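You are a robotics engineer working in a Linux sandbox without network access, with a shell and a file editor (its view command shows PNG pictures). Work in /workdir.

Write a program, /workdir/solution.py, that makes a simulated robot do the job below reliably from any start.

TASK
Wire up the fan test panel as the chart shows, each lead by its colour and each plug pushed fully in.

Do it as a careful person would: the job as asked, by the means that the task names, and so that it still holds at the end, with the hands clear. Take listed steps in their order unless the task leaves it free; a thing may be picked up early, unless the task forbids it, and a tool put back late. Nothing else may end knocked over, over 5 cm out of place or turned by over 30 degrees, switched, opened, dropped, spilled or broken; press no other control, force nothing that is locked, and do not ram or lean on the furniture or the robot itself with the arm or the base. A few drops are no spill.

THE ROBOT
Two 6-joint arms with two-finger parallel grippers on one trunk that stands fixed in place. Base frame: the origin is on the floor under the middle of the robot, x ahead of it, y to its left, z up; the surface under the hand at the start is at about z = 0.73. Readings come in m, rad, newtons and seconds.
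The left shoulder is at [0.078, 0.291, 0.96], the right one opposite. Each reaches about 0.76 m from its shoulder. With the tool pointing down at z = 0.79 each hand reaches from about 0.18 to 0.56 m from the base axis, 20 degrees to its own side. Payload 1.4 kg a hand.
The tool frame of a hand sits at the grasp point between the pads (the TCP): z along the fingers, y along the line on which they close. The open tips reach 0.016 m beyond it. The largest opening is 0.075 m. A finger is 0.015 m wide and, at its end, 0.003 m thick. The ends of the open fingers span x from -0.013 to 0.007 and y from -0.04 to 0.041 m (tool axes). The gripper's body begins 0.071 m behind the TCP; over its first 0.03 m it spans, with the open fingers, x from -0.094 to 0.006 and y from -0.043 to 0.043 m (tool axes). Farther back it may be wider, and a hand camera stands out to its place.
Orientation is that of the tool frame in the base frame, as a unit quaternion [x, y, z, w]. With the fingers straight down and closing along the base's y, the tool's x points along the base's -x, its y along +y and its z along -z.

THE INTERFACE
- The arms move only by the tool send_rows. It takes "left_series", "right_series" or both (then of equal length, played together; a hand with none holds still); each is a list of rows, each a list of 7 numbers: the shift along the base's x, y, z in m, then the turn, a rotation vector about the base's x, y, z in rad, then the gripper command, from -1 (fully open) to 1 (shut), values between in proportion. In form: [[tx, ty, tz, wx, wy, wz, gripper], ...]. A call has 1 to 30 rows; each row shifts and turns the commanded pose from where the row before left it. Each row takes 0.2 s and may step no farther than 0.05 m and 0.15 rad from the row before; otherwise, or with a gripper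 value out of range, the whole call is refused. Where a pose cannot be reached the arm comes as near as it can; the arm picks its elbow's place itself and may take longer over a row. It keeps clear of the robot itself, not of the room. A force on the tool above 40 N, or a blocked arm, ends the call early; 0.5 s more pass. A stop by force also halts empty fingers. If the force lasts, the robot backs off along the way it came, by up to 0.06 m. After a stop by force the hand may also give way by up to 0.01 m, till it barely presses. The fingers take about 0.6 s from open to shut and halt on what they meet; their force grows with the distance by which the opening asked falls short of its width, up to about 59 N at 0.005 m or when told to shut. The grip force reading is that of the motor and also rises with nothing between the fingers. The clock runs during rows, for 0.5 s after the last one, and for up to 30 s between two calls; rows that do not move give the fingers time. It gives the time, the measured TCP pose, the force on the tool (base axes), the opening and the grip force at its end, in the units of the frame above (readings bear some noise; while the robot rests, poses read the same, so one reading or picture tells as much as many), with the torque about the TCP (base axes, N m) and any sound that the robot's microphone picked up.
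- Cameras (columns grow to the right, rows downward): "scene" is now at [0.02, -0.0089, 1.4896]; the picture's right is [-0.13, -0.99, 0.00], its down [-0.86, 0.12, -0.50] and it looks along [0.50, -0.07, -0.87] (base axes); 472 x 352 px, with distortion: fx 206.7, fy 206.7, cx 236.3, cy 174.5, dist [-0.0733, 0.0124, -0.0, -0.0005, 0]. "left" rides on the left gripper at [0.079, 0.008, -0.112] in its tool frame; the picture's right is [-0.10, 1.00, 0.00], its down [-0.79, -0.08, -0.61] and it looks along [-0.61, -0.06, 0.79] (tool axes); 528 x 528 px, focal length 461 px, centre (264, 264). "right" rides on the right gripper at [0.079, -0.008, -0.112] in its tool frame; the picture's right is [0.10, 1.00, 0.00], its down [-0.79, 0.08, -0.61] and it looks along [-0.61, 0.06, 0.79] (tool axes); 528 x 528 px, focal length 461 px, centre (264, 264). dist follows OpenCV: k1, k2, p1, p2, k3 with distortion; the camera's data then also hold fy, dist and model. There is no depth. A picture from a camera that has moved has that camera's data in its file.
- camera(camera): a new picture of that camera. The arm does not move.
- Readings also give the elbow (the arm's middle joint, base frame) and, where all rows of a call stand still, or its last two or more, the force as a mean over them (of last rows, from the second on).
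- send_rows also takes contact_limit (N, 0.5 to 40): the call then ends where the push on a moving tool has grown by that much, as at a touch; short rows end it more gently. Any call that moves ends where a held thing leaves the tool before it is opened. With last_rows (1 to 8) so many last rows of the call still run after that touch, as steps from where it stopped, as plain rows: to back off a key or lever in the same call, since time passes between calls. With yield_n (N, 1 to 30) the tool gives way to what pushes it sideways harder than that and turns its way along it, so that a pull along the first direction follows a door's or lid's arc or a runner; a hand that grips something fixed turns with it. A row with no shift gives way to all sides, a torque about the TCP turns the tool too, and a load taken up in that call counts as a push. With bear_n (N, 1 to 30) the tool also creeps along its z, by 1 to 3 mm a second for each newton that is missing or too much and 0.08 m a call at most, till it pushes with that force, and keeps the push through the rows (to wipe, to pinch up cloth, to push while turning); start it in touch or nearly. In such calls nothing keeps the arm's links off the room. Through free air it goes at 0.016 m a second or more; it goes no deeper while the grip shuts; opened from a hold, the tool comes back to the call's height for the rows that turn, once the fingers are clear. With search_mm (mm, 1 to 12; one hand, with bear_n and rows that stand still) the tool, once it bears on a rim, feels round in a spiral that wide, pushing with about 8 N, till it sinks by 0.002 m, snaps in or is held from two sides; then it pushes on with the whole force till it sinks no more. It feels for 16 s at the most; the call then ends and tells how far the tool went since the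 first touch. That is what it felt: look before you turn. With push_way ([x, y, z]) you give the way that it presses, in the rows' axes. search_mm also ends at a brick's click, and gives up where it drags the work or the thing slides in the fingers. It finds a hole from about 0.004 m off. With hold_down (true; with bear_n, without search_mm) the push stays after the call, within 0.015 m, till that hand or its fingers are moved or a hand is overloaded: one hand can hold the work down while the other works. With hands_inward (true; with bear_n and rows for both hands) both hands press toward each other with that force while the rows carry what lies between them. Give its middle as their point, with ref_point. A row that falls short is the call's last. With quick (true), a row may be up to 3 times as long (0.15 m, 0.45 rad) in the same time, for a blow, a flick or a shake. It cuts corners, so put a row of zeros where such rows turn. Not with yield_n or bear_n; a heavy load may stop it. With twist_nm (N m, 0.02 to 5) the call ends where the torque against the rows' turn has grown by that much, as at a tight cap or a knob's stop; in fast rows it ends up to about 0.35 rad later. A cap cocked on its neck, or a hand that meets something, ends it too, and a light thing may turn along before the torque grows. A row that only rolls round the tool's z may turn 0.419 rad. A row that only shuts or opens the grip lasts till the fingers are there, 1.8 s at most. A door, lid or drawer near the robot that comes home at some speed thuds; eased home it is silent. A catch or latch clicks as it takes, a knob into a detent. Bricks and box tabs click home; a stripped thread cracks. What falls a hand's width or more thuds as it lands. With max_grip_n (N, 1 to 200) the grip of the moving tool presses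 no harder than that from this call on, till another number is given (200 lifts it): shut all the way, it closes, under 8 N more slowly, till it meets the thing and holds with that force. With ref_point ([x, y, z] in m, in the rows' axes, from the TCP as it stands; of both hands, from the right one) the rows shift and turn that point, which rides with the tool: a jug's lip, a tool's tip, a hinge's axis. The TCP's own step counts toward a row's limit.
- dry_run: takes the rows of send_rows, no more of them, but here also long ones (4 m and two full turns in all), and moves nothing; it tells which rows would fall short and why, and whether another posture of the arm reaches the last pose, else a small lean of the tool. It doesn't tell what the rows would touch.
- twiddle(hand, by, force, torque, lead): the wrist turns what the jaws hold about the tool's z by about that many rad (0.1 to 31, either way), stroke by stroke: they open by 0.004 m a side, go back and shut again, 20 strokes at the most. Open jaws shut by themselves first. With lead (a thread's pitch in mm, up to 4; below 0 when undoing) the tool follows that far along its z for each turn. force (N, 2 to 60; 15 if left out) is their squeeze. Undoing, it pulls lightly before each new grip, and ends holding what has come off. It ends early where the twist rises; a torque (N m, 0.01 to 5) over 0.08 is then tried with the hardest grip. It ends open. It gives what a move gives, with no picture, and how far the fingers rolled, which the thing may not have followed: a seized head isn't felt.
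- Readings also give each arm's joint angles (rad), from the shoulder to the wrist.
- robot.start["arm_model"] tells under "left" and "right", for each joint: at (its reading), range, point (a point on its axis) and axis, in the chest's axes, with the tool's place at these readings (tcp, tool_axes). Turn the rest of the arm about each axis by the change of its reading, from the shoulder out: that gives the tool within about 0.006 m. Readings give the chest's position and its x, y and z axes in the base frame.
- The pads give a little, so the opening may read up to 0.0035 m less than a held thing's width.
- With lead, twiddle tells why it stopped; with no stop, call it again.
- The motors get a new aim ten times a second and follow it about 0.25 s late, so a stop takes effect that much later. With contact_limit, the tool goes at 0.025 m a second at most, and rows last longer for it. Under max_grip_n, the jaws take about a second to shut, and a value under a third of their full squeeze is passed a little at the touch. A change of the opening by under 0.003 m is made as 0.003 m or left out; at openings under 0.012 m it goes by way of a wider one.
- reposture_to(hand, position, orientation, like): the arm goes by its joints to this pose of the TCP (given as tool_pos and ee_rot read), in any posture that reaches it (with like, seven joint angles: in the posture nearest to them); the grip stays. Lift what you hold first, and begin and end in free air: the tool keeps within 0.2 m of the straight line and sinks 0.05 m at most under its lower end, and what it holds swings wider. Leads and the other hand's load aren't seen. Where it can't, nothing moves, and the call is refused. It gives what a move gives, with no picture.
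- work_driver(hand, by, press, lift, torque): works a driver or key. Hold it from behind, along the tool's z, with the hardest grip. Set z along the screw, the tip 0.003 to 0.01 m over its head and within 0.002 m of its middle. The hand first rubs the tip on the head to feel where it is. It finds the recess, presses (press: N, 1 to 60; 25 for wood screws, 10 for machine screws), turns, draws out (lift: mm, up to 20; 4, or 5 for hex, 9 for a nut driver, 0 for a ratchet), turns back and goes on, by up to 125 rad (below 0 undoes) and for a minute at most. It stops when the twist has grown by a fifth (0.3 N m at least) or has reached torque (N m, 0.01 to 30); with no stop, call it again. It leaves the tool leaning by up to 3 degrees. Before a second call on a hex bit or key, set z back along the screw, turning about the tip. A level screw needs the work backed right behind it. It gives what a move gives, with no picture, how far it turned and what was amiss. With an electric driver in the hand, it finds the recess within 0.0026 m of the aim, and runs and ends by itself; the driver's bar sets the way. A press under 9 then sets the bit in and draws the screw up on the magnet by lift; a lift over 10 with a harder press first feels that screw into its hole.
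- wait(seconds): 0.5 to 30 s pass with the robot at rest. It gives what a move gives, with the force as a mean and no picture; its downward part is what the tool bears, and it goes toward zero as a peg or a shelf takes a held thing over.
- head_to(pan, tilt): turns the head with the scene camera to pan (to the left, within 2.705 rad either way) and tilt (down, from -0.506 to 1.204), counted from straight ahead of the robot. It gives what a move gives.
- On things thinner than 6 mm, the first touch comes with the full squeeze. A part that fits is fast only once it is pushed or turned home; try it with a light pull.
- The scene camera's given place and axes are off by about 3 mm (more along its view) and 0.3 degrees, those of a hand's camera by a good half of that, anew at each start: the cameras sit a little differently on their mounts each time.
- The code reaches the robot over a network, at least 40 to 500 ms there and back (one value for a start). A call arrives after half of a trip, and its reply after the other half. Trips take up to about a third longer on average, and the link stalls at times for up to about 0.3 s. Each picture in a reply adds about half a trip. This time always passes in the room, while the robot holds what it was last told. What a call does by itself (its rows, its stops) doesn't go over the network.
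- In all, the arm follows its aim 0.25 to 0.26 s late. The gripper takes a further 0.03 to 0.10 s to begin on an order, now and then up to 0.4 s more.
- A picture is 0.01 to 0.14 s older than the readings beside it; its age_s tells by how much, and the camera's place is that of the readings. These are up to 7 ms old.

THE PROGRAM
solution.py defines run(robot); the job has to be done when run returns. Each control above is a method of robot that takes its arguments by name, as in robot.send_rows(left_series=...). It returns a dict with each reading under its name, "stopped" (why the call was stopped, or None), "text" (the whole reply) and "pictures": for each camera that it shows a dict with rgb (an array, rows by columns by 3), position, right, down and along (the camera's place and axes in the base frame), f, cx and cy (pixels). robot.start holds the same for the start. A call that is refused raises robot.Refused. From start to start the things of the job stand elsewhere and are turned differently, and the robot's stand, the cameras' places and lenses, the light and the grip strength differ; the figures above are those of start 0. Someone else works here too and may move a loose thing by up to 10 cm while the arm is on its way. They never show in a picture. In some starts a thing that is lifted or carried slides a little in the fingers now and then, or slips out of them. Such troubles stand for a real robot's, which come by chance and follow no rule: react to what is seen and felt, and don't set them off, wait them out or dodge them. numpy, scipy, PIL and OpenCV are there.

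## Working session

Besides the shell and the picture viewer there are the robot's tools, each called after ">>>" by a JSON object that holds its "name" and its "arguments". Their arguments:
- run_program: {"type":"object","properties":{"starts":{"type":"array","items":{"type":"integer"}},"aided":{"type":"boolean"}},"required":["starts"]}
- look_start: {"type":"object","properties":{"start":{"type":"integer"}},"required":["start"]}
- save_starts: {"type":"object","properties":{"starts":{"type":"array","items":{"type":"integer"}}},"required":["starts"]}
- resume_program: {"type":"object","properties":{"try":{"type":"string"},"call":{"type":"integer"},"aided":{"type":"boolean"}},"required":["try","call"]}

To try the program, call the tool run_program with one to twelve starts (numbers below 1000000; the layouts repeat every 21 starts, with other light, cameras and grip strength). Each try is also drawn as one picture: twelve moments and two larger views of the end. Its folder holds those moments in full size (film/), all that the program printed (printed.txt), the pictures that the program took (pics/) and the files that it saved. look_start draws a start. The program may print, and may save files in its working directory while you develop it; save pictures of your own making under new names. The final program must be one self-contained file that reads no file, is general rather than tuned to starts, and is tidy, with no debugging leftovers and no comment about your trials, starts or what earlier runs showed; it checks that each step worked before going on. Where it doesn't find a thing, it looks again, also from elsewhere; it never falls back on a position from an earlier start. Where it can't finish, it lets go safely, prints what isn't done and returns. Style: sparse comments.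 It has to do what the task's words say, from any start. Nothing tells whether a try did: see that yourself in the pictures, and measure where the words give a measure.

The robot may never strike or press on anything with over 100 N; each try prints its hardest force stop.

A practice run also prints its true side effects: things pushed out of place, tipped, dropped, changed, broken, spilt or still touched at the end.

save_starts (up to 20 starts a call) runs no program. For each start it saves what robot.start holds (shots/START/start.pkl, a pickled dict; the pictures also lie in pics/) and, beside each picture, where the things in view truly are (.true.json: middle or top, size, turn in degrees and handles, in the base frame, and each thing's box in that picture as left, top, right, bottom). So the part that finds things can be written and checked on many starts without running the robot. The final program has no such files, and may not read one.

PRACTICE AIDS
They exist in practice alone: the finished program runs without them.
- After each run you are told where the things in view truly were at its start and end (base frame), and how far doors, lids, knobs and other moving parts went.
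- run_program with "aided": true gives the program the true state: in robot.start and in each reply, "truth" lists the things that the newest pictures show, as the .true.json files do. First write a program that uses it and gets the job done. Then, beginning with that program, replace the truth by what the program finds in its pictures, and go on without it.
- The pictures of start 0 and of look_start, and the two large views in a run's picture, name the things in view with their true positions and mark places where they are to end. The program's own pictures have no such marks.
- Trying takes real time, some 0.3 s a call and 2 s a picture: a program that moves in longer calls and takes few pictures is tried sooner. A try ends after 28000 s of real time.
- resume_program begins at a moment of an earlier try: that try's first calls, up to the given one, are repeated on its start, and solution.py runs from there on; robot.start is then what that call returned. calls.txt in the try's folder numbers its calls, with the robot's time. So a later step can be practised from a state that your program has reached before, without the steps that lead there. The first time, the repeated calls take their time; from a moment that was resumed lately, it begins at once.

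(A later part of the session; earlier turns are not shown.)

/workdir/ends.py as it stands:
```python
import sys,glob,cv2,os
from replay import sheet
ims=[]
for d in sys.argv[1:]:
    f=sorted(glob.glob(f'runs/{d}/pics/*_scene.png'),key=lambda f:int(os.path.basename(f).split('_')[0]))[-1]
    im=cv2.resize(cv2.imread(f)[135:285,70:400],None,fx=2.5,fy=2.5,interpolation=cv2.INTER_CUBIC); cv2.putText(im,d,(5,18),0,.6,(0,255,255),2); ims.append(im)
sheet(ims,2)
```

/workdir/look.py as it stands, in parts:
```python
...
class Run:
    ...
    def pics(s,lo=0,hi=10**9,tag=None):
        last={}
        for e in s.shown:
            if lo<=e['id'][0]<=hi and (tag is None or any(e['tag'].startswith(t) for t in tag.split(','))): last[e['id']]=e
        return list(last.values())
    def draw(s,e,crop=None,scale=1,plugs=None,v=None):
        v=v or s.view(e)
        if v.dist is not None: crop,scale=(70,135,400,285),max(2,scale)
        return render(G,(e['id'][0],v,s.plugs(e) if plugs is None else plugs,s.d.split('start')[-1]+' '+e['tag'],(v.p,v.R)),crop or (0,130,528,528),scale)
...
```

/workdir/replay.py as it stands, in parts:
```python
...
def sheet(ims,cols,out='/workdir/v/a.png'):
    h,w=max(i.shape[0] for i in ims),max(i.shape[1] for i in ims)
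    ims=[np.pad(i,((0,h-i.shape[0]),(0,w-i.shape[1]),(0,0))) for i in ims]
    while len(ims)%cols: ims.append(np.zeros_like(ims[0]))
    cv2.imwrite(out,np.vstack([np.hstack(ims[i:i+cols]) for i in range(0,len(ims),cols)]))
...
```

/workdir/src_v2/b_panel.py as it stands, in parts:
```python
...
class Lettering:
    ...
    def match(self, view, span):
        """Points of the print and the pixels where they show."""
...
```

>>> {"name": "run_program", "arguments": {"starts": [0,1,2,3,4,5,6,7,8,9,10,11], "aided": true}}

```text
start 0: the program ran to its end; ended at 2139 s after 1236 calls; force stops 1, the hardest at 40 N; side effects: none; picture: runs/014_start0/film.png
truly, at the start (base frame, m): yellow test lead middle [0.463, 0.369, 0.733]; yellow test plug middle [0.562, 0.457, 0.736], turned -59.0 degrees; yellow test plug middle [0.597, 0.399, 0.736], turned -59.0 degrees; red test lead middle [0.346, 0.304, 0.734]; red test plug middle [0.471, 0.32, 0.738], turned 105.0 degrees; red test plug middle [0.464, 0.263, 0.736], turned 65.0 degrees; green test lead middle [0.36, 0.2, 0.733]; green test plug middle [0.493, 0.172, 0.736], turned -112.0 degrees; green test plug middle [0.467, 0.123, 0.736], turned -112.0 degrees; black test lead middle [0.347, 0.0, 0.733]; black test plug middle [0.476, 0.041, 0.736], turned -87.0 degrees; black test plug middle [0.479, -0.027, 0.736], turned -87.0 degrees; white test lead middle [0.299, -0.183, 0.734]; white test plug middle [0.421, -0.092, 0.736], turned -62.0 degrees; white test plug middle [0.408, -0.162, 0.737], turned -56.0 degrees; blue test lead middle [0.265, -0.274, 0.734]
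truly, at the end (base frame, m): yellow test lead middle [0.441, 0.036, 0.754]; yellow test plug middle [0.536, 0.115, 0.772], turned -90.0 degrees; red test lead middle [0.425, 0.24, 0.751]; red test plug middle [0.536, 0.305, 0.772], turned 90.0 degrees; red test plug middle [0.536, 0.195, 0.772], turned 90.0 degrees; green test lead middle [0.414, -0.019, 0.749]; green test plug middle [0.536, 0.075, 0.772], turned -90.0 degrees; green test plug middle [0.535, -0.115, 0.772], turned -90.0 degrees; black test lead middle [0.417, -0.19, 0.745]; black test plug middle [0.536, -0.195, 0.772], turned 90.0 degrees; black test plug middle [0.364, -0.3, 0.739], turned -60.0 degrees; white test lead middle [0.43, 0.101, 0.752]; white test plug middle [0.536, 0.155, 0.772], turned -90.0 degrees; white test plug middle [0.536, -0.035, 0.772], turned -91.0 degrees; blue test lead middle [0.446, 0.124, 0.759]; blue test plug middle [0.536, 0.265, 0.772], turned -90.0 degrees
Not done: B

start 1: the program ran to its end; ended at 2143 s after 1202 calls; force stops 4, the hardest at 40 N; side effects: none; picture: runs/014_start1/film.png
truly, at the start (base frame, m): yellow test lead middle [0.35, 0.335, 0.733]; yellow test plug middle [0.465, 0.404, 0.736], turned -73.0 degrees; yellow test plug middle [0.484, 0.339, 0.736], turned -73.0 degrees; red test lead middle [0.303, 0.226, 0.733]; red test plug middle [0.433, 0.264, 0.736], turned -88.0 degrees; red test plug middle [0.435, 0.196, 0.736], turned -88.0 degrees; green test lead middle [0.32, 0.12, 0.733]; green test plug middle [0.449, 0.16, 0.736], turned -87.0 degrees; green test plug middle [0.452, 0.092, 0.736], turned -87.0 degrees; black test lead middle [0.263, -0.152, 0.735]; black test plug middle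 [0.388, -0.104, 0.736], turned -82.0 degrees; black test plug middle [0.397, -0.171, 0.737], turned -83.0 degrees; white test lead middle [0.284, -0.173, 0.735]; white test plug middle [0.416, -0.138, 0.736], turned -89.0 degrees; white test plug middle [0.413, -0.207, 0.737], turned -92.0 degrees; blue test lead middle [0.304, -0.221, 0.734]
truly, at the end (base frame, m): yellow test lead middle [0.393, -0.029, 0.752]; yellow test plug middle [0.486, -0.125, 0.772], turned -90.0 degrees; yellow test plug middle [0.486, 0.065, 0.772], turned -89.0 degrees; red test lead middle [0.359, 0.198, 0.75]; red test plug middle [0.486, 0.255, 0.772], turned -90.0 degrees; red test plug middle [0.486, 0.145, 0.772], turned -90.0 degrees; green test lead middle [0.381, -0.047, 0.753]; green test plug middle [0.486, 0.025, 0.772], turned -90.0 degrees; green test plug middle [0.486, -0.165, 0.772], turned -91.0 degrees; black test lead middle [0.438, -0.211, 0.766]; black test plug middle [0.486, -0.354, 0.772], turned -91.0 degrees; black test plug middle [0.486, -0.245, 0.772], turned -90.0 degrees; white test lead middle [0.366, -0.12, 0.745]; white test plug middle [0.486, -0.085, 0.772], turned -90.0 degrees; white test plug middle [0.385, -0.093, 0.743], turned 79.0 degrees; blue test lead middle [0.435, 0.028, 0.777]
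Not done: 1

start 2: the program ran to its end; ended at 2212 s after 1181 calls; force stops 16, the hardest at 40 N; side effects: none; picture: runs/014_start2/film.png
truly, at the start (base frame, m): yellow test lead middle [0.346, 0.46, 0.733]; yellow test plug middle [0.48, 0.452, 0.736], turned -108.0 degrees; yellow test plug middle [0.46, 0.387, 0.736], turned -108.0 degrees; red test lead middle [0.316, 0.264, 0.733]; red test plug middle [0.449, 0.288, 0.736], turned -94.0 degrees; red test plug middle [0.444, 0.22, 0.736], turned -94.0 degrees; green test lead middle [0.266, 0.125, 0.734]; green test plug middle [0.401, 0.137, 0.736], turned -100.0 degrees; green test plug middle [0.39, 0.07, 0.736], turned -102.0 degrees; black test lead middle [0.347, 0.082, 0.733]; black test plug middle [0.482, 0.069, 0.736], turned -110.0 degrees; black test plug middle [0.458, 0.006, 0.736], turned -110.0 degrees; white test lead middle [0.35, -0.074, 0.733]; white test plug middle [0.479, -0.033, 0.736], turned -87.0 degrees; white test plug middle [0.482, -0.101, 0.736], turned -87.0 degrees; blue test lead middle [0.3, -0.278, 0.733]
truly, at the end (base frame, m): yellow test lead middle [0.438, 0.021, 0.753]; yellow test plug middle [0.536, -0.075, 0.772], turned -91.0 degrees; yellow test plug middle [0.536, 0.115, 0.772], turned -89.0 degrees; red test lead middle [0.409, 0.255, 0.75]; red test plug middle [0.536, 0.305, 0.772], turned -90.0 degrees; red test plug middle [0.536, 0.195, 0.772], turned -90.0 degrees; green test lead middle [0.417, -0.035, 0.752]; green test plug middle [0.536, 0.075, 0.772], turned -90.0 degrees; green test plug middle [0.536, -0.115, 0.772], turned -90.0 degrees; black test lead middle [0.438, -0.189, 0.754]; black test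 plug middle [0.536, -0.305, 0.772], turned 102.0 degrees; black test plug middle [0.536, -0.195, 0.772], turned 91.0 degrees; white test lead middle [0.386, 0.041, 0.746]; white test plug middle [0.407, 0.132, 0.738], turned 125.0 degrees; white test plug middle [0.536, -0.035, 0.772], turned 90.0 degrees; blue test lead middle [0.45, 0.157, 0.765]
Not done: 1

start 3: the program ran to its end; ended at 992 s after 686 calls; force stops 2, the hardest at 40 N; side effects: none; picture: runs/014_start3/film.png
truly, at the start (base frame, m): yellow test lead middle [0.383, 0.489, 0.733]; yellow test plug middle [0.482, 0.547, 0.736], turned -52.0 degrees; yellow test plug middle [0.524, 0.494, 0.736], turned -52.0 degrees; red test lead middle [0.334, 0.416, 0.733]; red test plug middle [0.468, 0.433, 0.736], turned -97.0 degrees; red test plug middle [0.459, 0.366, 0.736], turned -97.0 degrees; green test lead middle [0.312, 0.274, 0.733]; green test plug middle [0.446, 0.288, 0.736], turned -99.0 degrees; green test plug middle [0.436, 0.221, 0.736], turned -99.0 degrees; black test lead middle [0.365, 0.157, 0.733]; black test plug middle [0.5, 0.167, 0.736], turned -100.0 degrees; black test plug middle [0.488, 0.1, 0.736], turned -100.0 degrees; white test lead middle [0.304, -0.026, 0.733]; white test plug middle [0.42, 0.042, 0.736], turned -74.0 degrees; white test plug middle [0.439, -0.023, 0.736], turned -74.0 degrees; blue test lead middle [0.294, -0.182, 0.735]
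truly, at the end (base frame, m): yellow test lead middle [0.437, 0.162, 0.752]; yellow test plug middle [0.536, 0.075, 0.772], turned -90.0 degrees; yellow test plug middle [0.536, 0.265, 0.772], turned -89.0 degrees; red test lead middle [0.411, 0.395, 0.755]; red test plug middle [0.535, 0.455, 0.772], turned -90.0 degrees; red test plug middle [0.536, 0.345, 0.772], turned -90.0 degrees; green test lead middle [0.415, 0.121, 0.749]; green test plug middle [0.536, 0.225, 0.772], turned -89.0 degrees; green test plug middle [0.536, 0.035, 0.772], turned -90.0 degrees; black test lead middle [0.411, -0.086, 0.756]; black test plug middle [0.536, -0.155, 0.772], turned 90.0 degrees; black test plug middle [0.536, -0.045, 0.772], turned 90.0 degrees; white test lead middle [0.416, 0.22, 0.751]; white test plug middle [0.536, 0.305, 0.772], turned -90.0 degrees; white test plug middle [0.536, 0.115, 0.772], turned -90.0 degrees; blue test lead middle [0.438, 0.284, 0.763]
All leads are wired.

start 4: the program ran to its end; ended at 938 s after 702 calls; force stops 10, the hardest at 40 N; side effects: none; picture: runs/014_start4/film.png
truly, at the start (base frame, m): yellow test lead middle [0.266, 0.446, 0.734]; yellow test plug middle [0.384, 0.38, 0.736], turned -103.0 degrees; red test lead middle [0.336, 0.348, 0.733]; red test plug middle [0.463, 0.309, 0.736], turned -123.0 degrees; red test plug middle [0.431, 0.248, 0.736], turned -123.0 degrees; green test lead middle [0.343, 0.19, 0.733]; green test plug middle [0.478, 0.193, 0.736], turned -103.0 degrees; green test plug middle [0.462, 0.127, 0.736], turned -103.0 degrees; black test lead middle [0.339, 0.081, 0.733]; black test plug middle [0.473, 0.063, 0.736], turned -112.0 degrees; black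 test plug middle [0.447, 0.0, 0.736], turned -112.0 degrees; white test lead middle [0.314, -0.094, 0.734]; white test plug middle [0.433, -0.046, 0.736], turned -85.0 degrees; white test plug middle [0.453, -0.106, 0.737], turned -86.0 degrees; blue test lead middle [0.328, -0.132, 0.733]; blue test plug middle [0.459, -0.171, 0.736], turned -123.0 degrees
truly, at the end (base frame, m): yellow test lead middle [0.435, 0.071, 0.753]; yellow test plug middle [0.536, -0.025, 0.772], turned -91.0 degrees; yellow test plug middle [0.536, 0.165, 0.772], turned -89.0 degrees; red test lead middle [0.422, 0.307, 0.755]; red test plug middle [0.536, 0.355, 0.772], turned 90.0 degrees; red test plug middle [0.536, 0.245, 0.772], turned 90.0 degrees; green test lead middle [0.414, 0.028, 0.75]; green test plug middle [0.536, 0.125, 0.772], turned -90.0 degrees; green test plug middle [0.536, -0.065, 0.772], turned -90.0 degrees; black test lead middle [0.421, -0.205, 0.754]; black test plug middle [0.536, -0.255, 0.772], turned -90.0 degrees; black test plug middle [0.536, -0.145, 0.772], turned -90.0 degrees; white test lead middle [0.414, 0.11, 0.75]; white test plug middle [0.536, 0.205, 0.772], turned -90.0 degrees; white test plug middle [0.535, 0.015, 0.772], turned -90.0 degrees; blue test lead middle [0.435, 0.183, 0.767]
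All leads are wired.

start 5: the program ran to its end; ended at 1206 s after 692 calls; force stops 1, the hardest at 40 N; side effects: none; picture: runs/014_start5/film.png
truly, at the start (base frame, m): yellow test lead middle [0.259, 0.522, 0.733]; yellow test plug middle [0.393, 0.536, 0.736], turned -98.0 degrees; yellow test plug middle [0.383, 0.469, 0.736], turned -98.0 degrees; red test lead middle [0.238, 0.308, 0.732]; red test plug middle [0.372, 0.33, 0.736], turned -95.0 degrees; red test plug middle [0.363, 0.263, 0.736], turned -95.0 degrees; green test lead middle [0.346, 0.338, 0.733]; green test plug middle [0.476, 0.372, 0.736], turned -90.0 degrees; green test plug middle [0.477, 0.304, 0.736], turned -90.0 degrees; black test lead middle [0.337, 0.198, 0.733]; black test plug middle [0.47, 0.219, 0.736], turned -96.0 degrees; black test plug middle [0.464, 0.151, 0.736], turned -96.0 degrees; white test lead middle [0.339, -0.019, 0.733]; white test plug middle [0.433, 0.082, 0.736], turned -55.0 degrees; white test plug middle [0.463, 0.02, 0.736], turned -56.0 degrees; blue test lead middle [0.292, -0.109, 0.734]
truly, at the end (base frame, m): yellow test lead middle [0.441, 0.155, 0.762]; yellow test plug middle [0.536, 0.265, 0.772], turned -90.0 degrees; yellow test plug middle [0.536, 0.075, 0.772], turned 89.0 degrees; red test lead middle [0.41, 0.395, 0.749]; red test plug middle [0.536, 0.455, 0.772], turned -90.0 degrees; red test plug middle [0.536, 0.345, 0.772], turned -90.0 degrees; green test lead middle [0.415, 0.127, 0.748]; green test plug middle [0.536, 0.225, 0.772], turned -90.0 degrees; green test plug middle [0.536, 0.035, 0.772], turned -90.0 degrees; black test lead middle [0.409, -0.101, 0.753]; black test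 plug middle [0.536, -0.155, 0.772], turned 90.0 degrees; black test plug middle [0.536, -0.045, 0.772], turned 90.0 degrees; white test lead middle [0.431, 0.207, 0.752]; white test plug middle [0.536, 0.115, 0.772], turned -91.0 degrees; white test plug middle [0.536, 0.305, 0.772], turned -90.0 degrees; blue test lead middle [0.451, 0.285, 0.758]
All leads are wired.

start 6: the program ran to its end; ended at 1999 s after 1244 calls; force stops 3, the hardest at 40 N; side effects: none; picture: runs/014_start6/film.png
truly, at the start (base frame, m): yellow test lead middle [0.388, 0.541, 0.733]; yellow test plug middle [0.516, 0.499, 0.736], turned -123.0 degrees; yellow test plug middle [0.479, 0.442, 0.736], turned -123.0 degrees; red test lead middle [0.271, 0.214, 0.733]; red test plug middle [0.367, 0.308, 0.736], turned -60.0 degrees; red test plug middle [0.401, 0.249, 0.736], turned -60.0 degrees; green test lead middle [0.368, 0.161, 0.733]; green test plug middle [0.479, 0.238, 0.736], turned -70.0 degrees; green test plug middle [0.502, 0.175, 0.736], turned -70.0 degrees; black test lead middle [0.336, 0.057, 0.733]; black test plug middle [0.488, 0.082, 0.736], turned -83.0 degrees; black test plug middle [0.44, 0.013, 0.736], turned -91.0 degrees; white test lead middle [0.341, -0.057, 0.733]; white test plug middle [0.471, -0.021, 0.736], turned -85.0 degrees; white test plug middle [0.472, -0.087, 0.736], turned -91.0 degrees; blue test lead middle [0.304, -0.097, 0.734]
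truly, at the end (base frame, m): yellow test lead middle [0.44, 0.07, 0.752]; yellow test plug middle [0.536, -0.025, 0.772], turned -91.0 degrees; yellow test plug middle [0.536, 0.165, 0.772], turned -89.0 degrees; red test lead middle [0.409, 0.298, 0.75]; red test plug middle [0.536, 0.355, 0.772], turned -90.0 degrees; red test plug middle [0.536, 0.245, 0.772], turned -90.0 degrees; green test lead middle [0.415, 0.025, 0.756]; green test plug middle [0.536, 0.125, 0.772], turned -90.0 degrees; green test plug middle [0.536, -0.065, 0.772], turned -90.0 degrees; black test lead middle [0.438, 0.004, 0.759]; black test plug middle [0.536, -0.144, 0.772], turned 101.0 degrees; black test plug middle [0.369, 0.002, 0.737], turned -141.0 degrees; white test lead middle [0.439, 0.115, 0.753]; white test plug middle [0.536, 0.205, 0.772], turned 90.0 degrees; white test plug middle [0.536, 0.015, 0.772], turned 89.0 degrees; blue test lead middle [0.462, 0.162, 0.769]
Not done: B

start 7: the program ran to its end; ended at 1008 s after 590 calls; force stops 0; side effects: none; picture: runs/014_start7/film.png
truly, at the start (base frame, m): yellow test lead middle [0.313, 0.553, 0.733]; yellow test plug middle [0.447, 0.562, 0.736], turned -100.0 degrees; red test lead middle [0.262, 0.395, 0.733]; red test plug middle [0.394, 0.432, 0.736], turned -86.0 degrees; red test plug middle [0.391, 0.375, 0.736], turned -86.0 degrees; green test lead middle [0.354, 0.33, 0.733]; green test plug middle [0.483, 0.29, 0.736], turned -121.0 degrees; green test plug middle [0.447, 0.232, 0.736], turned -122.0 degrees; black test lead middle [0.333, 0.068, 0.733]; black test plug middle [0.466, 0.093, 0.736], turned -94.0 degrees; black test plug middle [0.461, 0.025,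 0.736], turned -94.0 degrees; white test lead middle [0.336, 0.027, 0.734]; white test plug middle [0.466, 0.062, 0.736], turned -90.0 degrees; white test plug middle [0.466, -0.006, 0.736], turned -90.0 degrees; blue test lead middle [0.305, -0.073, 0.733]; blue test plug middle [0.436, -0.04, 0.736], turned -90.0 degrees
truly, at the end (base frame, m): yellow test lead middle [0.429, 0.175, 0.76]; yellow test plug middle [0.536, 0.075, 0.772], turned -90.0 degrees; yellow test plug middle [0.536, 0.265, 0.772], turned -90.0 degrees; red test lead middle [0.41, 0.397, 0.748]; red test plug middle [0.536, 0.455, 0.772], turned -90.0 degrees; red test plug middle [0.536, 0.345, 0.772], turned -90.0 degrees; green test lead middle [0.414, 0.127, 0.749]; green test plug middle [0.536, 0.225, 0.772], turned -90.0 degrees; green test plug middle [0.536, 0.035, 0.772], turned -90.0 degrees; black test lead middle [0.508, -0.018, 0.77]; black test plug middle [0.536, -0.045, 0.772], turned 89.0 degrees; black test plug middle [0.536, -0.155, 0.772], turned 89.0 degrees; white test lead middle [0.486, 0.161, 0.771]; white test plug middle [0.535, 0.305, 0.772], turned -89.0 degrees; white test plug middle [0.536, 0.115, 0.772], turned -90.0 degrees; blue test lead middle [0.457, 0.241, 0.762]
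All leads are wired.

start 8: the program ran to its end; ended at 1633 s after 1062 calls; force stops 7, the hardest at 40 N; side effects: none; picture: runs/014_start8/film.png
truly, at the start (base frame, m): yellow test lead middle [0.33, 0.394, 0.734]; yellow test plug middle [0.439, 0.475, 0.736], turned -67.0 degrees; yellow test plug middle [0.462, 0.415, 0.736], turned -67.0 degrees; red test lead middle [0.321, 0.335, 0.734]; red test plug middle [0.455, 0.316, 0.736], turned -109.0 degrees; red test plug middle [0.428, 0.255, 0.736], turned -114.0 degrees; green test lead middle [0.247, 0.116, 0.733]; green test plug middle [0.382, 0.114, 0.736], turned -106.0 degrees; green test plug middle [0.363, 0.048, 0.737], turned -106.0 degrees; black test lead middle [0.358, 0.039, 0.733]; black test plug middle [0.472, 0.111, 0.736], turned -72.0 degrees; black test plug middle [0.493, 0.046, 0.736], turned -72.0 degrees; white test lead middle [0.356, -0.097, 0.733]; white test plug middle [0.479, -0.042, 0.736], turned -80.0 degrees; white test plug middle [0.49, -0.109, 0.736], turned -80.0 degrees; blue test lead middle [0.286, -0.253, 0.733]
truly, at the end (base frame, m): yellow test lead middle [0.452, 0.098, 0.762]; yellow test plug middle [0.536, -0.025, 0.772], turned -91.0 degrees; yellow test plug middle [0.536, 0.165, 0.772], turned -89.0 degrees; red test lead middle [0.461, 0.23, 0.771]; red test plug middle [0.536, 0.354, 0.772], turned -89.0 degrees; red test plug middle [0.536, 0.245, 0.772], turned -90.0 degrees; green test lead middle [0.45, -0.006, 0.754]; green test plug middle [0.536, 0.124, 0.772], turned -88.0 degrees; green test plug middle [0.536, -0.065, 0.772], turned -90.0 degrees; black test lead middle [0.465, -0.11, 0.767];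 black test plug middle [0.471, -0.087, 0.741], turned -81.0 degrees; black test plug middle [0.536, -0.254, 0.772], turned -93.0 degrees; white test lead middle [0.471, 0.053, 0.764]; white test plug middle [0.536, 0.015, 0.772], turned -90.0 degrees; white test plug middle [0.535, 0.204, 0.772], turned -89.0 degrees; blue test lead middle [0.457, 0.183, 0.757]
Not done: RUN

start 9: the program ran to its end; ended at 1485 s after 833 calls; force stops 0; side effects: none; picture: runs/014_start9/film.png
truly, at the start (base frame, m): yellow test lead middle [0.278, 0.407, 0.734]; yellow test plug middle [0.407, 0.433, 0.736], turned -90.0 degrees; yellow test plug middle [0.41, 0.377, 0.736], turned -91.0 degrees; red test lead middle [0.304, 0.317, 0.734]; red test plug middle [0.443, 0.31, 0.736], turned -104.0 degrees; red test plug middle [0.416, 0.251, 0.736], turned -105.0 degrees; green test lead middle [0.269, 0.238, 0.734]; green test plug middle [0.389, 0.188, 0.736], turned -128.0 degrees; green test plug middle [0.36, 0.135, 0.736], turned -125.0 degrees; black test lead middle [0.27, 0.07, 0.733]; black test plug middle [0.404, 0.067, 0.736], turned -106.0 degrees; black test plug middle [0.386, 0.002, 0.736], turned -106.0 degrees; white test lead middle [0.311, -0.052, 0.733]; white test plug middle [0.446, -0.054, 0.736], turned -105.0 degrees; white test plug middle [0.428, -0.119, 0.736], turned -105.0 degrees; blue test lead middle [0.308, -0.215, 0.733]
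truly, at the end (base frame, m): yellow test lead middle [0.388, 0.071, 0.751]; yellow test plug middle [0.486, -0.025, 0.772], turned -90.0 degrees; yellow test plug middle [0.486, 0.165, 0.772], turned -89.0 degrees; red test lead middle [0.382, 0.25, 0.749]; red test plug middle [0.486, 0.355, 0.772], turned -90.0 degrees; red test plug middle [0.486, 0.245, 0.772], turned -89.0 degrees; green test lead middle [0.384, 0.073, 0.75]; green test plug middle [0.486, 0.125, 0.772], turned -90.0 degrees; green test plug middle [0.486, -0.065, 0.772], turned -91.0 degrees; black test lead middle [0.368, -0.198, 0.753]; black test plug middle [0.486, -0.145, 0.772], turned 90.0 degrees; black test plug middle [0.486, -0.255, 0.772], turned 90.0 degrees; white test lead middle [0.353, 0.037, 0.748]; white test plug middle [0.392, -0.065, 0.74], turned -171.0 degrees; white test plug middle [0.486, 0.015, 0.772], turned -90.0 degrees; blue test lead middle [0.385, 0.184, 0.767]
Not done: 1

start 10: the program ran to its end; ended at 2663 s after 1465 calls; force stops 7, the hardest at 41 N; side effects: none; picture: runs/014_start10/film.png
truly, at the start (base frame, m): yellow test lead middle [0.308, 0.44, 0.733]; yellow test plug middle [0.443, 0.441, 0.736], turned -104.0 degrees; yellow test plug middle [0.426, 0.375, 0.736], turned -104.0 degrees; red test lead middle [0.317, 0.209, 0.733]; red test plug middle [0.403, 0.313, 0.736], turned -54.0 degrees; red test plug middle [0.442, 0.258, 0.736], turned -54.0 degrees; green test lead middle [0.292, 0.136, 0.734]; green test plug middle [0.419, 0.183, 0.737], turned -82.0 degrees; green test plug middle [0.426, 0.116, 0.736], turned -85.0 degrees; black test lead middle [0.275, -0.049, 0.734]; black test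 plug middle [0.385, -0.001, 0.736], turned -93.0 degrees; black test plug middle [0.423, -0.071, 0.736], turned -86.0 degrees; white test lead middle [0.254, -0.065, 0.733]; white test plug middle [0.386, -0.037, 0.736], turned -92.0 degrees; white test plug middle [0.383, -0.105, 0.736], turned -92.0 degrees; blue test lead middle [0.275, -0.162, 0.733]
truly, at the end (base frame, m): yellow test lead middle [0.382, 0.072, 0.753]; yellow test plug middle [0.486, -0.025, 0.772], turned -91.0 degrees; yellow test plug middle [0.486, 0.165, 0.772], turned -89.0 degrees; red test lead middle [0.359, 0.304, 0.751]; red test plug middle [0.486, 0.355, 0.772], turned -90.0 degrees; red test plug middle [0.486, 0.245, 0.773], turned -90.0 degrees; green test lead middle [0.364, 0.029, 0.752]; green test plug middle [0.486, 0.125, 0.772], turned -90.0 degrees; green test plug middle [0.486, -0.065, 0.772], turned -90.0 degrees; black test lead middle [0.382, -0.113, 0.755]; black test plug middle [0.486, -0.18, 0.748], turned -139.0 degrees; black test plug middle [0.486, -0.145, 0.772], turned -90.0 degrees; white test lead middle [0.36, 0.109, 0.749]; white test plug middle [0.477, 0.204, 0.77], turned -89.0 degrees; white test plug middle [0.486, 0.015, 0.772], turned -90.0 degrees; blue test lead middle [0.385, 0.183, 0.766]
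Not done: 1, B

start 11: the program ran to its end; ended at 1212 s after 776 calls; force stops 5, the hardest at 40 N; side effects: none; picture: runs/014_start11/film.png
truly, at the start (base frame, m): yellow test lead middle [0.329, 0.505, 0.734]; yellow test plug middle [0.461, 0.529, 0.736], turned -69.0 degrees; red test lead middle [0.292, 0.405, 0.734]; red test plug middle [0.422, 0.425, 0.736], turned -98.0 degrees; red test plug middle [0.421, 0.357, 0.736], turned -95.0 degrees; green test lead middle [0.261, 0.164, 0.733]; green test plug middle [0.378, 0.23, 0.736], turned -75.0 degrees; green test plug middle [0.396, 0.164, 0.736], turned -75.0 degrees; black test lead middle [0.364, 0.163, 0.733]; black test plug middle [0.475, 0.24, 0.736], turned -70.0 degrees; black test plug middle [0.498, 0.176, 0.736], turned -70.0 degrees; white test lead middle [0.296, 0.027, 0.733]; white test plug middle [0.419, 0.084, 0.736], turned -80.0 degrees; white test plug middle [0.431, 0.017, 0.736], turned -80.0 degrees; blue test lead middle [0.278, -0.074, 0.733]; blue test plug middle [0.412, -0.063, 0.736], turned -100.0 degrees
truly, at the end (base frame, m): yellow test lead middle [0.462, 0.204, 0.756]; yellow test plug middle [0.536, 0.075, 0.772], turned -90.0 degrees; yellow test plug middle [0.536, 0.265, 0.772], turned -89.0 degrees; red test lead middle [0.476, 0.329, 0.762]; red test plug middle [0.536, 0.455, 0.772], turned -90.0 degrees; red test plug middle [0.536, 0.345, 0.772], turned -90.0 degrees; green test lead middle [0.466, 0.12, 0.757]; green test plug middle [0.536, 0.225, 0.772], turned -89.0 degrees; green test plug middle [0.536, 0.035, 0.772], turned -90.0 degrees; black test lead middle [0.479, -0.012, 0.769]; black test plug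 middle [0.536, -0.154, 0.772], turned 89.0 degrees; black test plug middle [0.536, -0.045, 0.772], turned 89.0 degrees; white test lead middle [0.464, 0.163, 0.767]; white test plug middle [0.536, 0.304, 0.772], turned -89.0 degrees; white test plug middle [0.536, 0.115, 0.772], turned -91.0 degrees; blue test lead middle [0.478, 0.23, 0.771]
All leads are wired.
```

```bash
cd /workdir && python3 ends.py 014_start{0,1,2,6,8,9,10,7,11,4} && cat > summ.py <<'E'
import sys,re
def summ(n,limit=10**9):
    out=[];call=0
    for l in open(f'runs/{n}/notes.txt'):
        m=re.match(r'\s+#(\d+) ',l)
        if m: call=int(m[1])
        w=l.split()
        if not w: continue
        nums=lambda: [round(float(v)) for v in l.split('[')[1].split(']')[0].split()[:2]]
        if w[0]=='ORDER': out.append(' '.join(re.findall(r"'(\w+)'",l))+' ::')
        elif w[0]=='PLAN': out.append('\n  #%d %s%s%s'%(call,w[1],nums(),'C' if 'by cord' in l else ''))
        elif w[0]=='ASIDE': out.append('aside%s%s'%('C' if 'by cord' in l else '',nums()))
        elif w[0]=='MOVE': out.append('move%s%s'%('C' if 'by cord' in l else '',nums()))
        elif w[0]=='SETBACK': out.append('!'+' '.join(w[1:])[:48])
        elif w[0]=='RESULT': out.append('=>'+w[1]+('' if w[2]=='True' else '(no snap)'))
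        elif w[0]=='test': out.append('t')
        elif w[0]=='seat': out.append('s')
        elif w[0]=='SLID': out.append('slid')
        elif w[0]=='PUSH': out.append('\n  #%d again %s %s'%(call,w[2],w[3]))
        elif w[0]=='Traceback': out.append('CRASH')
    lines=' '.join(out).split('\n')
    return lines
if __name__=='__main__':
    for n in sys.argv[2:]:
        L=summ(n); print(n,L[0],'|'.join(l.strip() for l in L[1:int(sys.argv[1])]),len(L))
E
python3 summ.py 32 014_start{0,1,2}
```

```text
014_start0 green red white blue black orange yellow ::  #15 black[-60, 42] aside[-170, -180]|#32 black[-92, -34] aside[-90, -220]|#49 white[-117, -86] aside[-70, -280]|#64 green[-69, 118] move[-90, 0]|#80 green[-87, -4] t s =>HIGH|#102 green[-52, 174] t s =>3|#130 red[-74, 258] t s =>IN|#148 red[-70, 328]C moveC[-170, 280]|#162 red[-212, 322] t s =>L|#185 white[-119, -163] t s =>LOW|#212 white[-94, -265] move[-110, -40]|#228 white[-102, -47] t s =>1|#262 blue[-163, -226]C !the grip reads 16.0 mm|#274 blue[-161, -224]C !the grip reads 15.6 mm|#284 blue[-161, -223] !the grip reads 15.6 mm|#292 blue[-159, -222] !the grip reads 15.2 mm|#302 blue[-164, -252]C moveC[-70, -140]|#317 blue[-65, -147] t t s =>COM !no loose blue plug was found|#417 blue[-165, -216] !the grip reads 16.0 mm|#429 blue[-167, -212] !the grip reads 15.8 mm|#439 blue[-173, -209]C !the grip reads 15.4 mm|#456 black[-131, -179] !the plug is not where it was seen|#462 black[-131, -179] !the plug is not where it was seen|#468 black[-131, -179]C moveC[-70, 40]|#486 black[-86, 52] t s =>RUN|#513 black[-101, -120] !no hand gets at the plug|#543 black[-64, -131]C moveC[-70, -240]|#560 black[-95, -295] !the plug is not where it was seen|#566 black[-95, -295] !the plug is not where it was seen|#572 black[-95, -295]C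 moveC[-90, -340]|#589 black[-126, -378] !the plug is not where it was seen 59
014_start1 white yellow green red blue black orange ::  #15 black[-98, -52] aside[-130, -300]|#32 green[-34, 142] aside[-110, 280]|#47 white[-68, -87] t s =>LOW|#83 white[-70, -160]C moveC[-90, 0]|#98 white[-60, 41] !the plug is not where it was seen|#104 white[-60, 42] !the plug is not where it was seen|#110 white[-60, 42]C !the cord is not where it was seen|#118 white[-60, 41]C !the cord is not where it was seen !no loose white plug was found|#173 white[-60, 41] !the plug is not where it was seen|#179 white[-60, 41] !the plug is not where it was seen|#185 white[-60, 41]C !the cord is not where it was seen|#200 yellow[-4, 396] t s =>2|#226 yellow[-34, 454] t t t slid t !a pose is out of reach|#321 yellow[-104, -87] slid t s =>MID|#362 black[-53, -150] aside[-90, -300]|#379 green[-54, 210] t s =>3|#404 green[-123, 284] t s =>HIGH|#440 red[-52, 249] t s =>IN|#465 red[-53, 316] t s =>L|#496 blue[-55, -221] t s =>COM|#518 blue[-75, -282] move[-110, 120]|#536 blue[-121, 135] t s s s s s =>N(no snap)|#577 black[-171, -126] move[-110, -160]|#591 black[-122, -172] t =>RUN|#614 black[-213, -154] move[-110, -140]|#632 black[-133, -176] t s s =>B|#659 orange[-43, -354] t s =>AUX|#685 orange[-27, -427] !the pin cannot be aimed|#721 orange[-86, -272] t s =>A|#760 again N 0.006 s|#774 white[-52, -14]C !no place to put the plug down 49
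014_start2 red white yellow green blue black orange ::  #15 red[-93, 220] t s =>IN|#32 red[-86, 290] t =>L|#50 black[-79, 1] aside[-70, -200]|#68 black[-53, 73] aside[-170, -180]|#86 green[-138, 141] aside[-110, 240]|#101 green[-159, -30] aside[-70, -220]|#119 white[-25, -131] t s s s =>LOW|#151 white[-11, -151] !the grip on the cord reads 0.0 mm|#163 white[-11, -150] !stopped in row 3 (right hand): the force on the|#173 white[-11, -150]C !the grip on the cord reads 0.0 mm|#185 white[-12, -149]C !the grip on the cord reads 0.0 mm !no loose white plug was found|#243 white[-13, -147] !the grip on the cord reads 0.0 mm|#255 white[-14, -146] !the grip on the cord reads 0.0 mm|#267 white[-15, -144]C !the grip on the cord reads 0.0 mm|#280 white[-20, -139]C !the grip on the cord reads 0.0 mm|#294 yellow[-79, 385] t s =>2|#323 yellow[-68, 445] t s =>MID|#360 green[-154, 209] move[-110, 120]|#376 green[-112, 142] t s =>3|#399 green[-84, -230]C moveC[-70, -140]|#416 green[-89, -129] t s s s s s =>HIGH(no snap)|#454 blue[-139, -186] t s =>COM|#482 blue[-96, -267] move[-130, 80]|#506 blue[-130, 21]C moveC[-130, 100]|#522 blue[-120, 103] t s =>N|#552 orange[-187, -311] aside[-110, -360]|#566 black[-182, -207] t s s =>B|#592 black[-85, -188] slid t slid !the plug has turned in the fingers|#618 black[-78, -237] t t t t t slid t !the pin did not find the socket|#699 black[-60, -228] slid !the plug has turned in the fingers|#713 black[-65, -228]C !the grip on the cord reads 0.0 mm 60
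```

View /workdir/v/a.png

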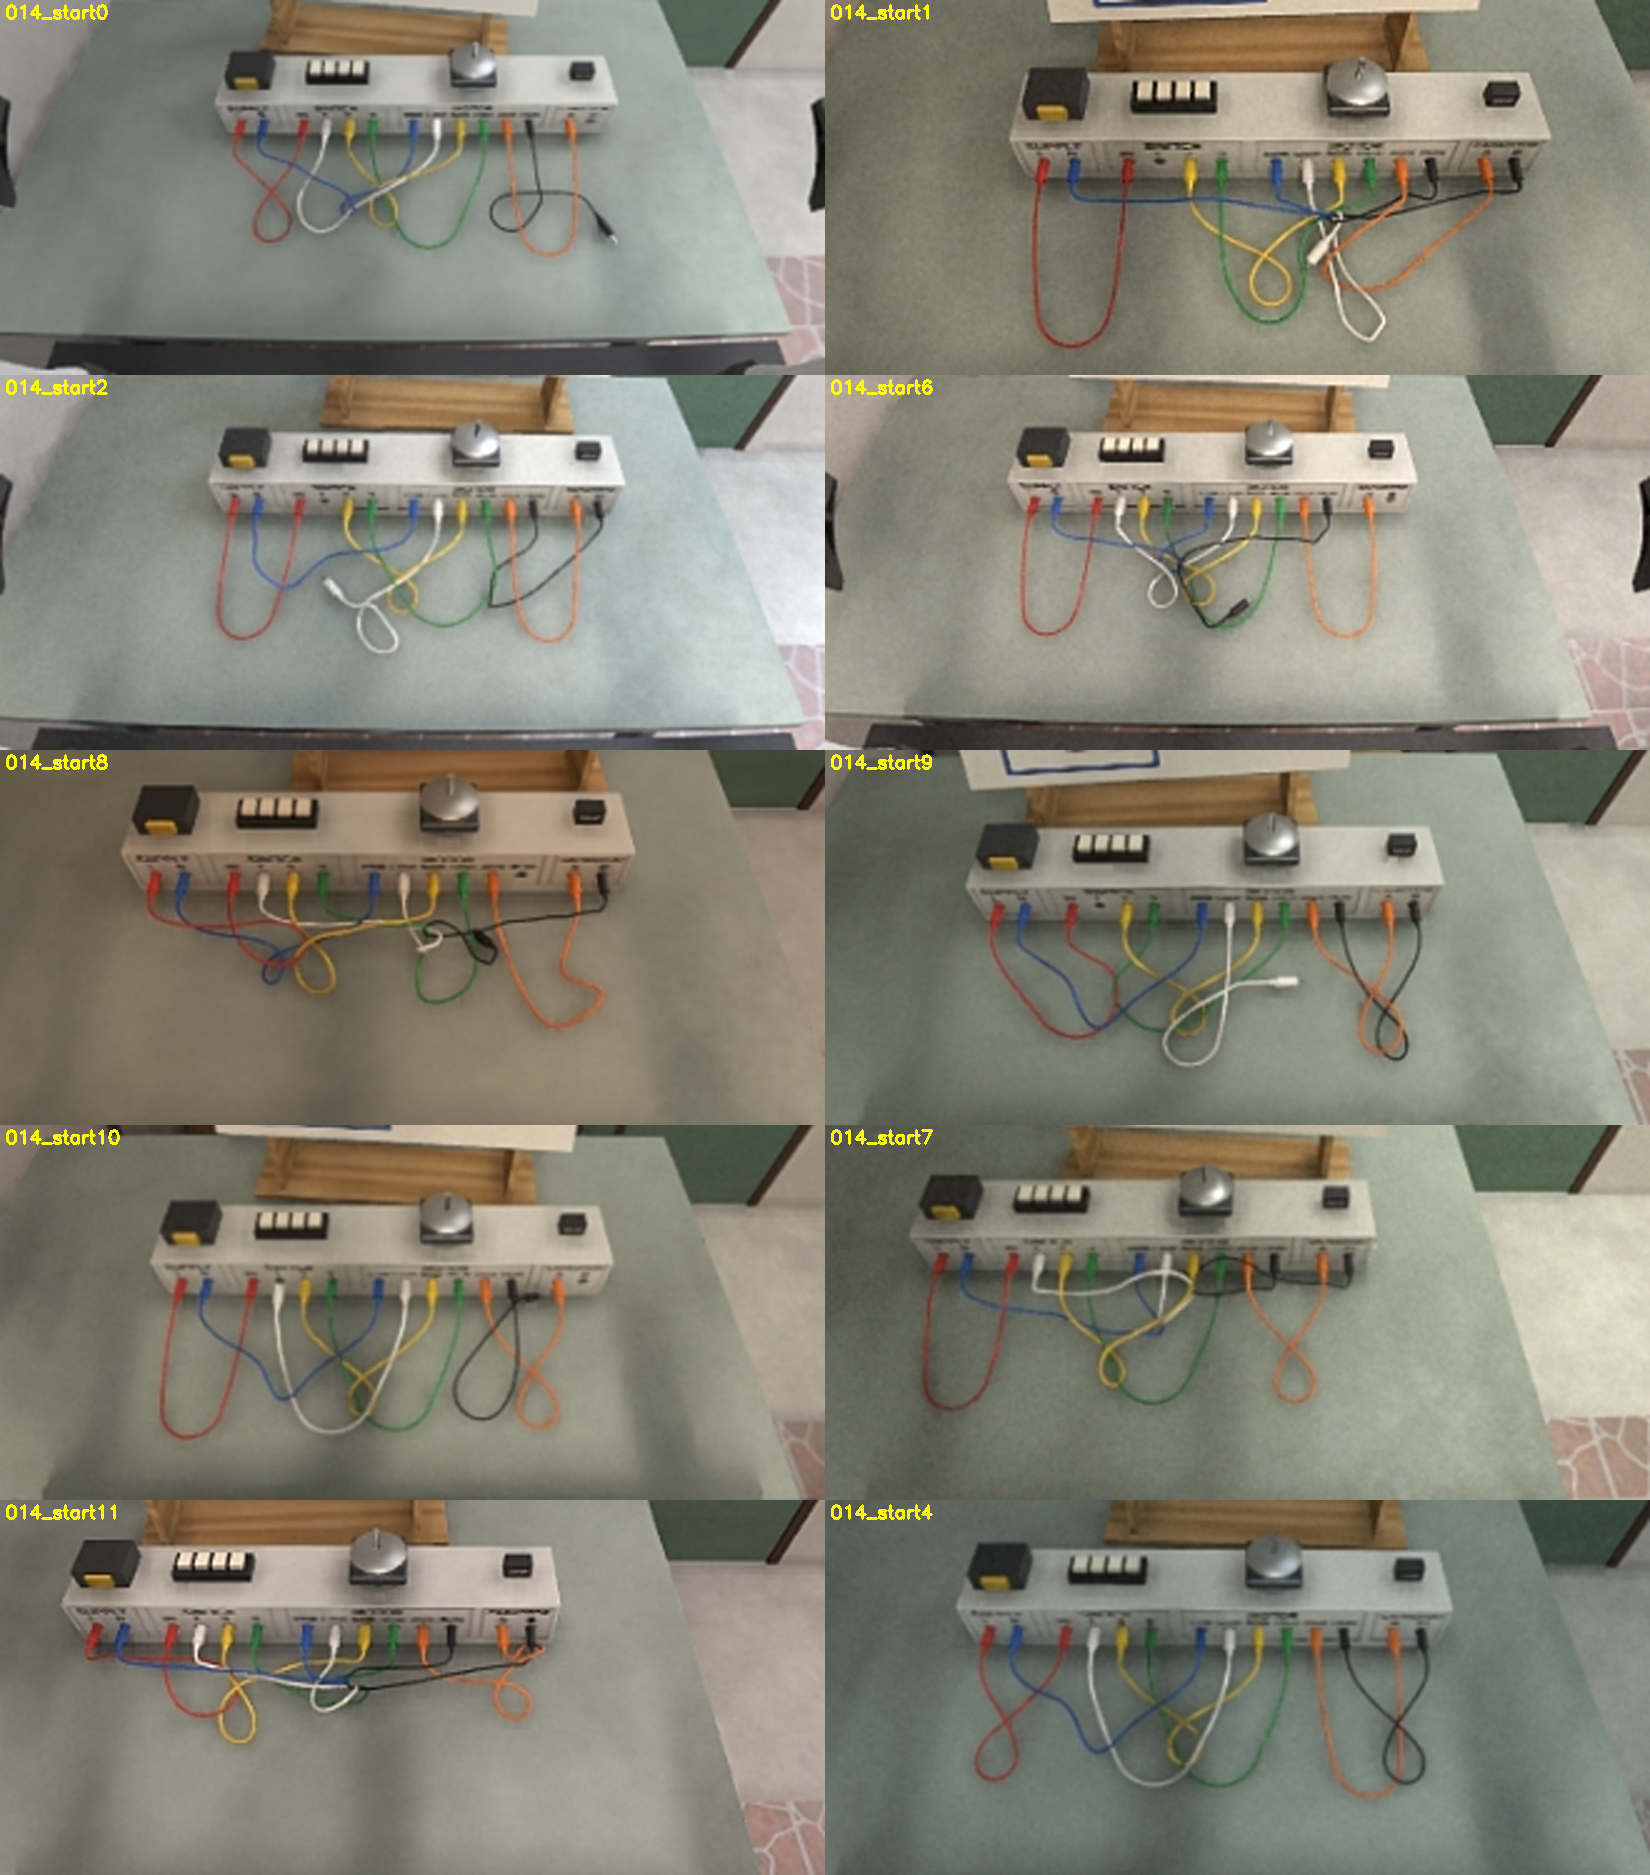

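```bash
cd /workdir && python3 summ.py 34 014_start{6,8,9,10}
```

```text
014_start6 white green red yellow blue black orange ::  #15 black[-48, 34] aside[-70, -240]|#35 black[-91, -49]C asideC[-90, -280]|#53 green[-35, 129] aside[-110, 240]|#68 white[-62, -156] t s =>LOW|#103 white[-70, -273] !the grip reads 0.0 mm|#116 white[-70, -274]C moveC[-110, -20]|#133 white[-105, -3] slid !the pin cannot be aimed|#171 white[-111, 172] t s =>1|#196 green[-61, 197] t s =>3|#222 green[-151, 251] !the pin cannot be aimed|#260 green[-90, -127] t t =>HIGH|#312 red[-171, 264] t s =>L|#331 red[-126, 181] t s =>IN|#357 yellow[-64, 386] t s =>2|#379 yellow[-38, 440] t =>MID|#406 blue[-120, -215] t s =>COM|#436 blue[-168, -266] t s =>N|#465 black[-173, -91]C moveC[-150, -140]|#484 black[-190, -103] !the plug is not where it was seen|#490 black[-190, -104] !the plug is not where it was seen|#496 black[-191, -104]C moveC[-150, -140]|#513 black[-174, -87] !the plug is not where it was seen|#519 black[-174, -86]C moveC[-130, -140]|#536 black[-162, -104] !the plug is not where it was seen|#542 black[-162, -104] !the plug is not where it was seen|#548 black[-162, -104]C moveC[-130, -140]|#565 black[-161, -104]C moveC[-130, -140]|#584 orange[-101, -346] t s =>AUX|#613 orange[-129, -411] t t s =>A|#674 black[-172, -77]C !the cord is not where it was seen|#686 black[-172, -77]C !the cord is not where it was seen|#701 black[-179, 62]C moveC[-90, -60]|#754 black[-198, -69]C moveC[-110, -120] 50
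014_start8 red green white blue black yellow orange ::  #19 red[-82, 262] t s =>L|#36 red[-108, 200] t s =>IN|#62 black[-65, 65] aside[-90, -200]|#78 black[-60, -3] aside[-170, -180]|#94 white[-58, -90] aside[-70, -220]|#109 green[-151, -32] t =>HIGH|#130 green[-156, 73] t s =>3|#157 white[-64, -225] slid t =>LOW|#193 white[-46, -157] !the plug is not where it was seen|#199 white[-46, -156] !the plug is not where it was seen|#205 white[-46, -157]C moveC[-90, 0]|#222 white[-84, 42] t t slid t =>1|#269 blue[-172, -203] t t t t =>COM|#341 blue[-122, -276] t =>N|#369 black[-177, -134] move[-110, -160]|#387 black[-135, -174] !the plug is not where it was seen|#393 black[-136, -174] !the plug is not where it was seen|#399 black[-136, -174]C moveC[-110, -220]|#416 black[-162, -213] !the plug is not where it was seen|#422 black[-162, -213] !the plug is not where it was seen|#428 black[-163, -213]C moveC[-130, -160]|#445 black[-291, 60] moveC[-110, -40]|#464 black[-132, -166]C moveC[-110, -200]|#479 black[-148, -216] !the plug is not where it was seen|#487 yellow[-70, 380] !stopped in row 3 (left hand): the force on the t|#495 yellow[-71, 381] t s =>2|#517 yellow[-106, 435] t t t s =>MID|#586 orange[-7, -377] t s =>AUX|#610 orange[6, -446] t s =>A|#648 black[-147, -216] !the plug is not where it was seen|#656 black[-144, 8]C moveC[-90, -60]|#672 black[-128, 15]C moveC[-90, -60]|#691 black[-135, 21]C moveC[-90, -60] 51
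014_start9 green yellow red white blue orange black ::  #15 black[-83, 14] aside[-110, -120]|#31 black[-101, -51] aside[-70, -320]|#49 white[-41, -107] aside[-110, -260]|#64 green[-129, 77] t s =>HIGH|#95 green[-18, 136] t s =>3|#117 yellow[-77, 327] t s =>2|#143 yellow[-82, 390] t s =>MID|#170 red[-75, 248] t s =>L|#198 red[-66, 211] t =>IN|#217 white[-58, -172] t s =>LOW|#235 white[-141, -262]C moveC[-70, -160]|#252 white[-74, -186] !the plug is not where it was seen|#258 white[-74, -186]C !the cord is not where it was seen|#268 white[-74, -186]C moveC[-110, -120] !the arm fell short|#286 white[-108, -132] !the plug is not where it was seen|#292 white[-108, -132] !the plug is not where it was seen|#298 white[-107, -133]C !the cord is not where it was seen|#306 white[-108, -132]C !no place to put the plug down|#310 blue[-51, -218] t s =>COM|#334 blue[-45, -297] move[-110, 80]|#352 blue[-139, 106]C !no place to put the plug down|#358 blue[-139, 107]C t s =>N|#390 orange[14, -403] t s =>A|#411 orange[-8, -463] t s =>AUX|#436 black[-110, -295] t s =>B|#460 black[-164, -27] t s =>RUN !no loose white plug was found|#553 white[-106, -129] !the plug is not where it was seen|#559 white[-106, -129] !the plug is not where it was seen|#565 white[-106, -128]C !no place to put the plug down|#567 white[-106, -129]C !the cord is not where it was seen !no loose white plug was found|#626 white[-106, -129] !the plug is not where it was seen|#632 white[-105, -129] !the plug is not where it was seen|#638 white[-106, -129]C !the cord is not where it was seen 43
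014_start10 green yellow red white blue orange black ::  #15 black[-63, -120] aside[-130, -320]|#30 black[-102, -49] aside[-70, -340]|#46 white[-100, -87] aside[-130, -220]|#61 green[-60, 68] t s =>HIGH|#82 green[-70, 140] t s =>3|#102 yellow[-65, 323] t s =>2|#126 yellow[-49, 395] t s =>MID|#156 red[-86, 271] t =>L|#176 red[-43, 212] t s =>IN|#200 white[-104, -154] t s =>LOW|#223 white[-134, -216]C moveC[-90, -140]|#239 white[-120, -175] !the plug is not where it was seen|#245 white[-120, -175]C !the cord is not where it was seen|#255 white[-120, -175]C moveC[-90, -80]|#271 white[-98, -140]C moveC[-70, 20]|#288 white[-48, 20] t s s s s s =>1(no snap)|#318 blue[-79, -191] t =>COM|#340 blue[-86, -263] t s =>N|#370 orange[54, -391] t s s =>A|#397 orange[62, -459] t s =>AUX|#429 black[-114, -325] slid t s =>RUN|#459 black[-6, -241] !no hand gets at the plug|#463 black[-6, -242] !no place to put the plug down|#465 black[-6, -243]C !no hand gets at the plug|#469 black[-6, -242]C !no hand gets at the plug|#517 black[-55, -557] !the cord is not where it was seen|#527 black[48, -562] !the plug is not where it was seen !the arm fell short|#587 black[63, -556] !no hand gets at the plug|#633 black[64, -556] !no hand gets at the plug|#653 white[-21, 149]C !no hand gets at the plug|#657 white[-22, 153]C !no hand gets at the plug|#661 white[-21, 148] !no hand gets at the plug|#665 white[-22, 157] !no hand gets at the plug !no loose white plug was found 65
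```

```bash
cd /workdir && cat > g47.py <<'E'
from truthlib import *
cases=[(0,456),(0,560),(0,589),(1,98),(1,110),(6,484),(6,513),(6,674),(8,193),(8,387),(8,416),(8,479),(9,252),(9,286),(9,298),(10,239)]
ims=[]
for s,n in cases:
    r=Run(f'014_start{s}'); e=r.pics(n,n+14,'hover')[0]
    ims.append(r.draw(e,(90,130,440,440),1))
sheet(ims,4)
E
python3 g47.py
```

```text
(no output)
```

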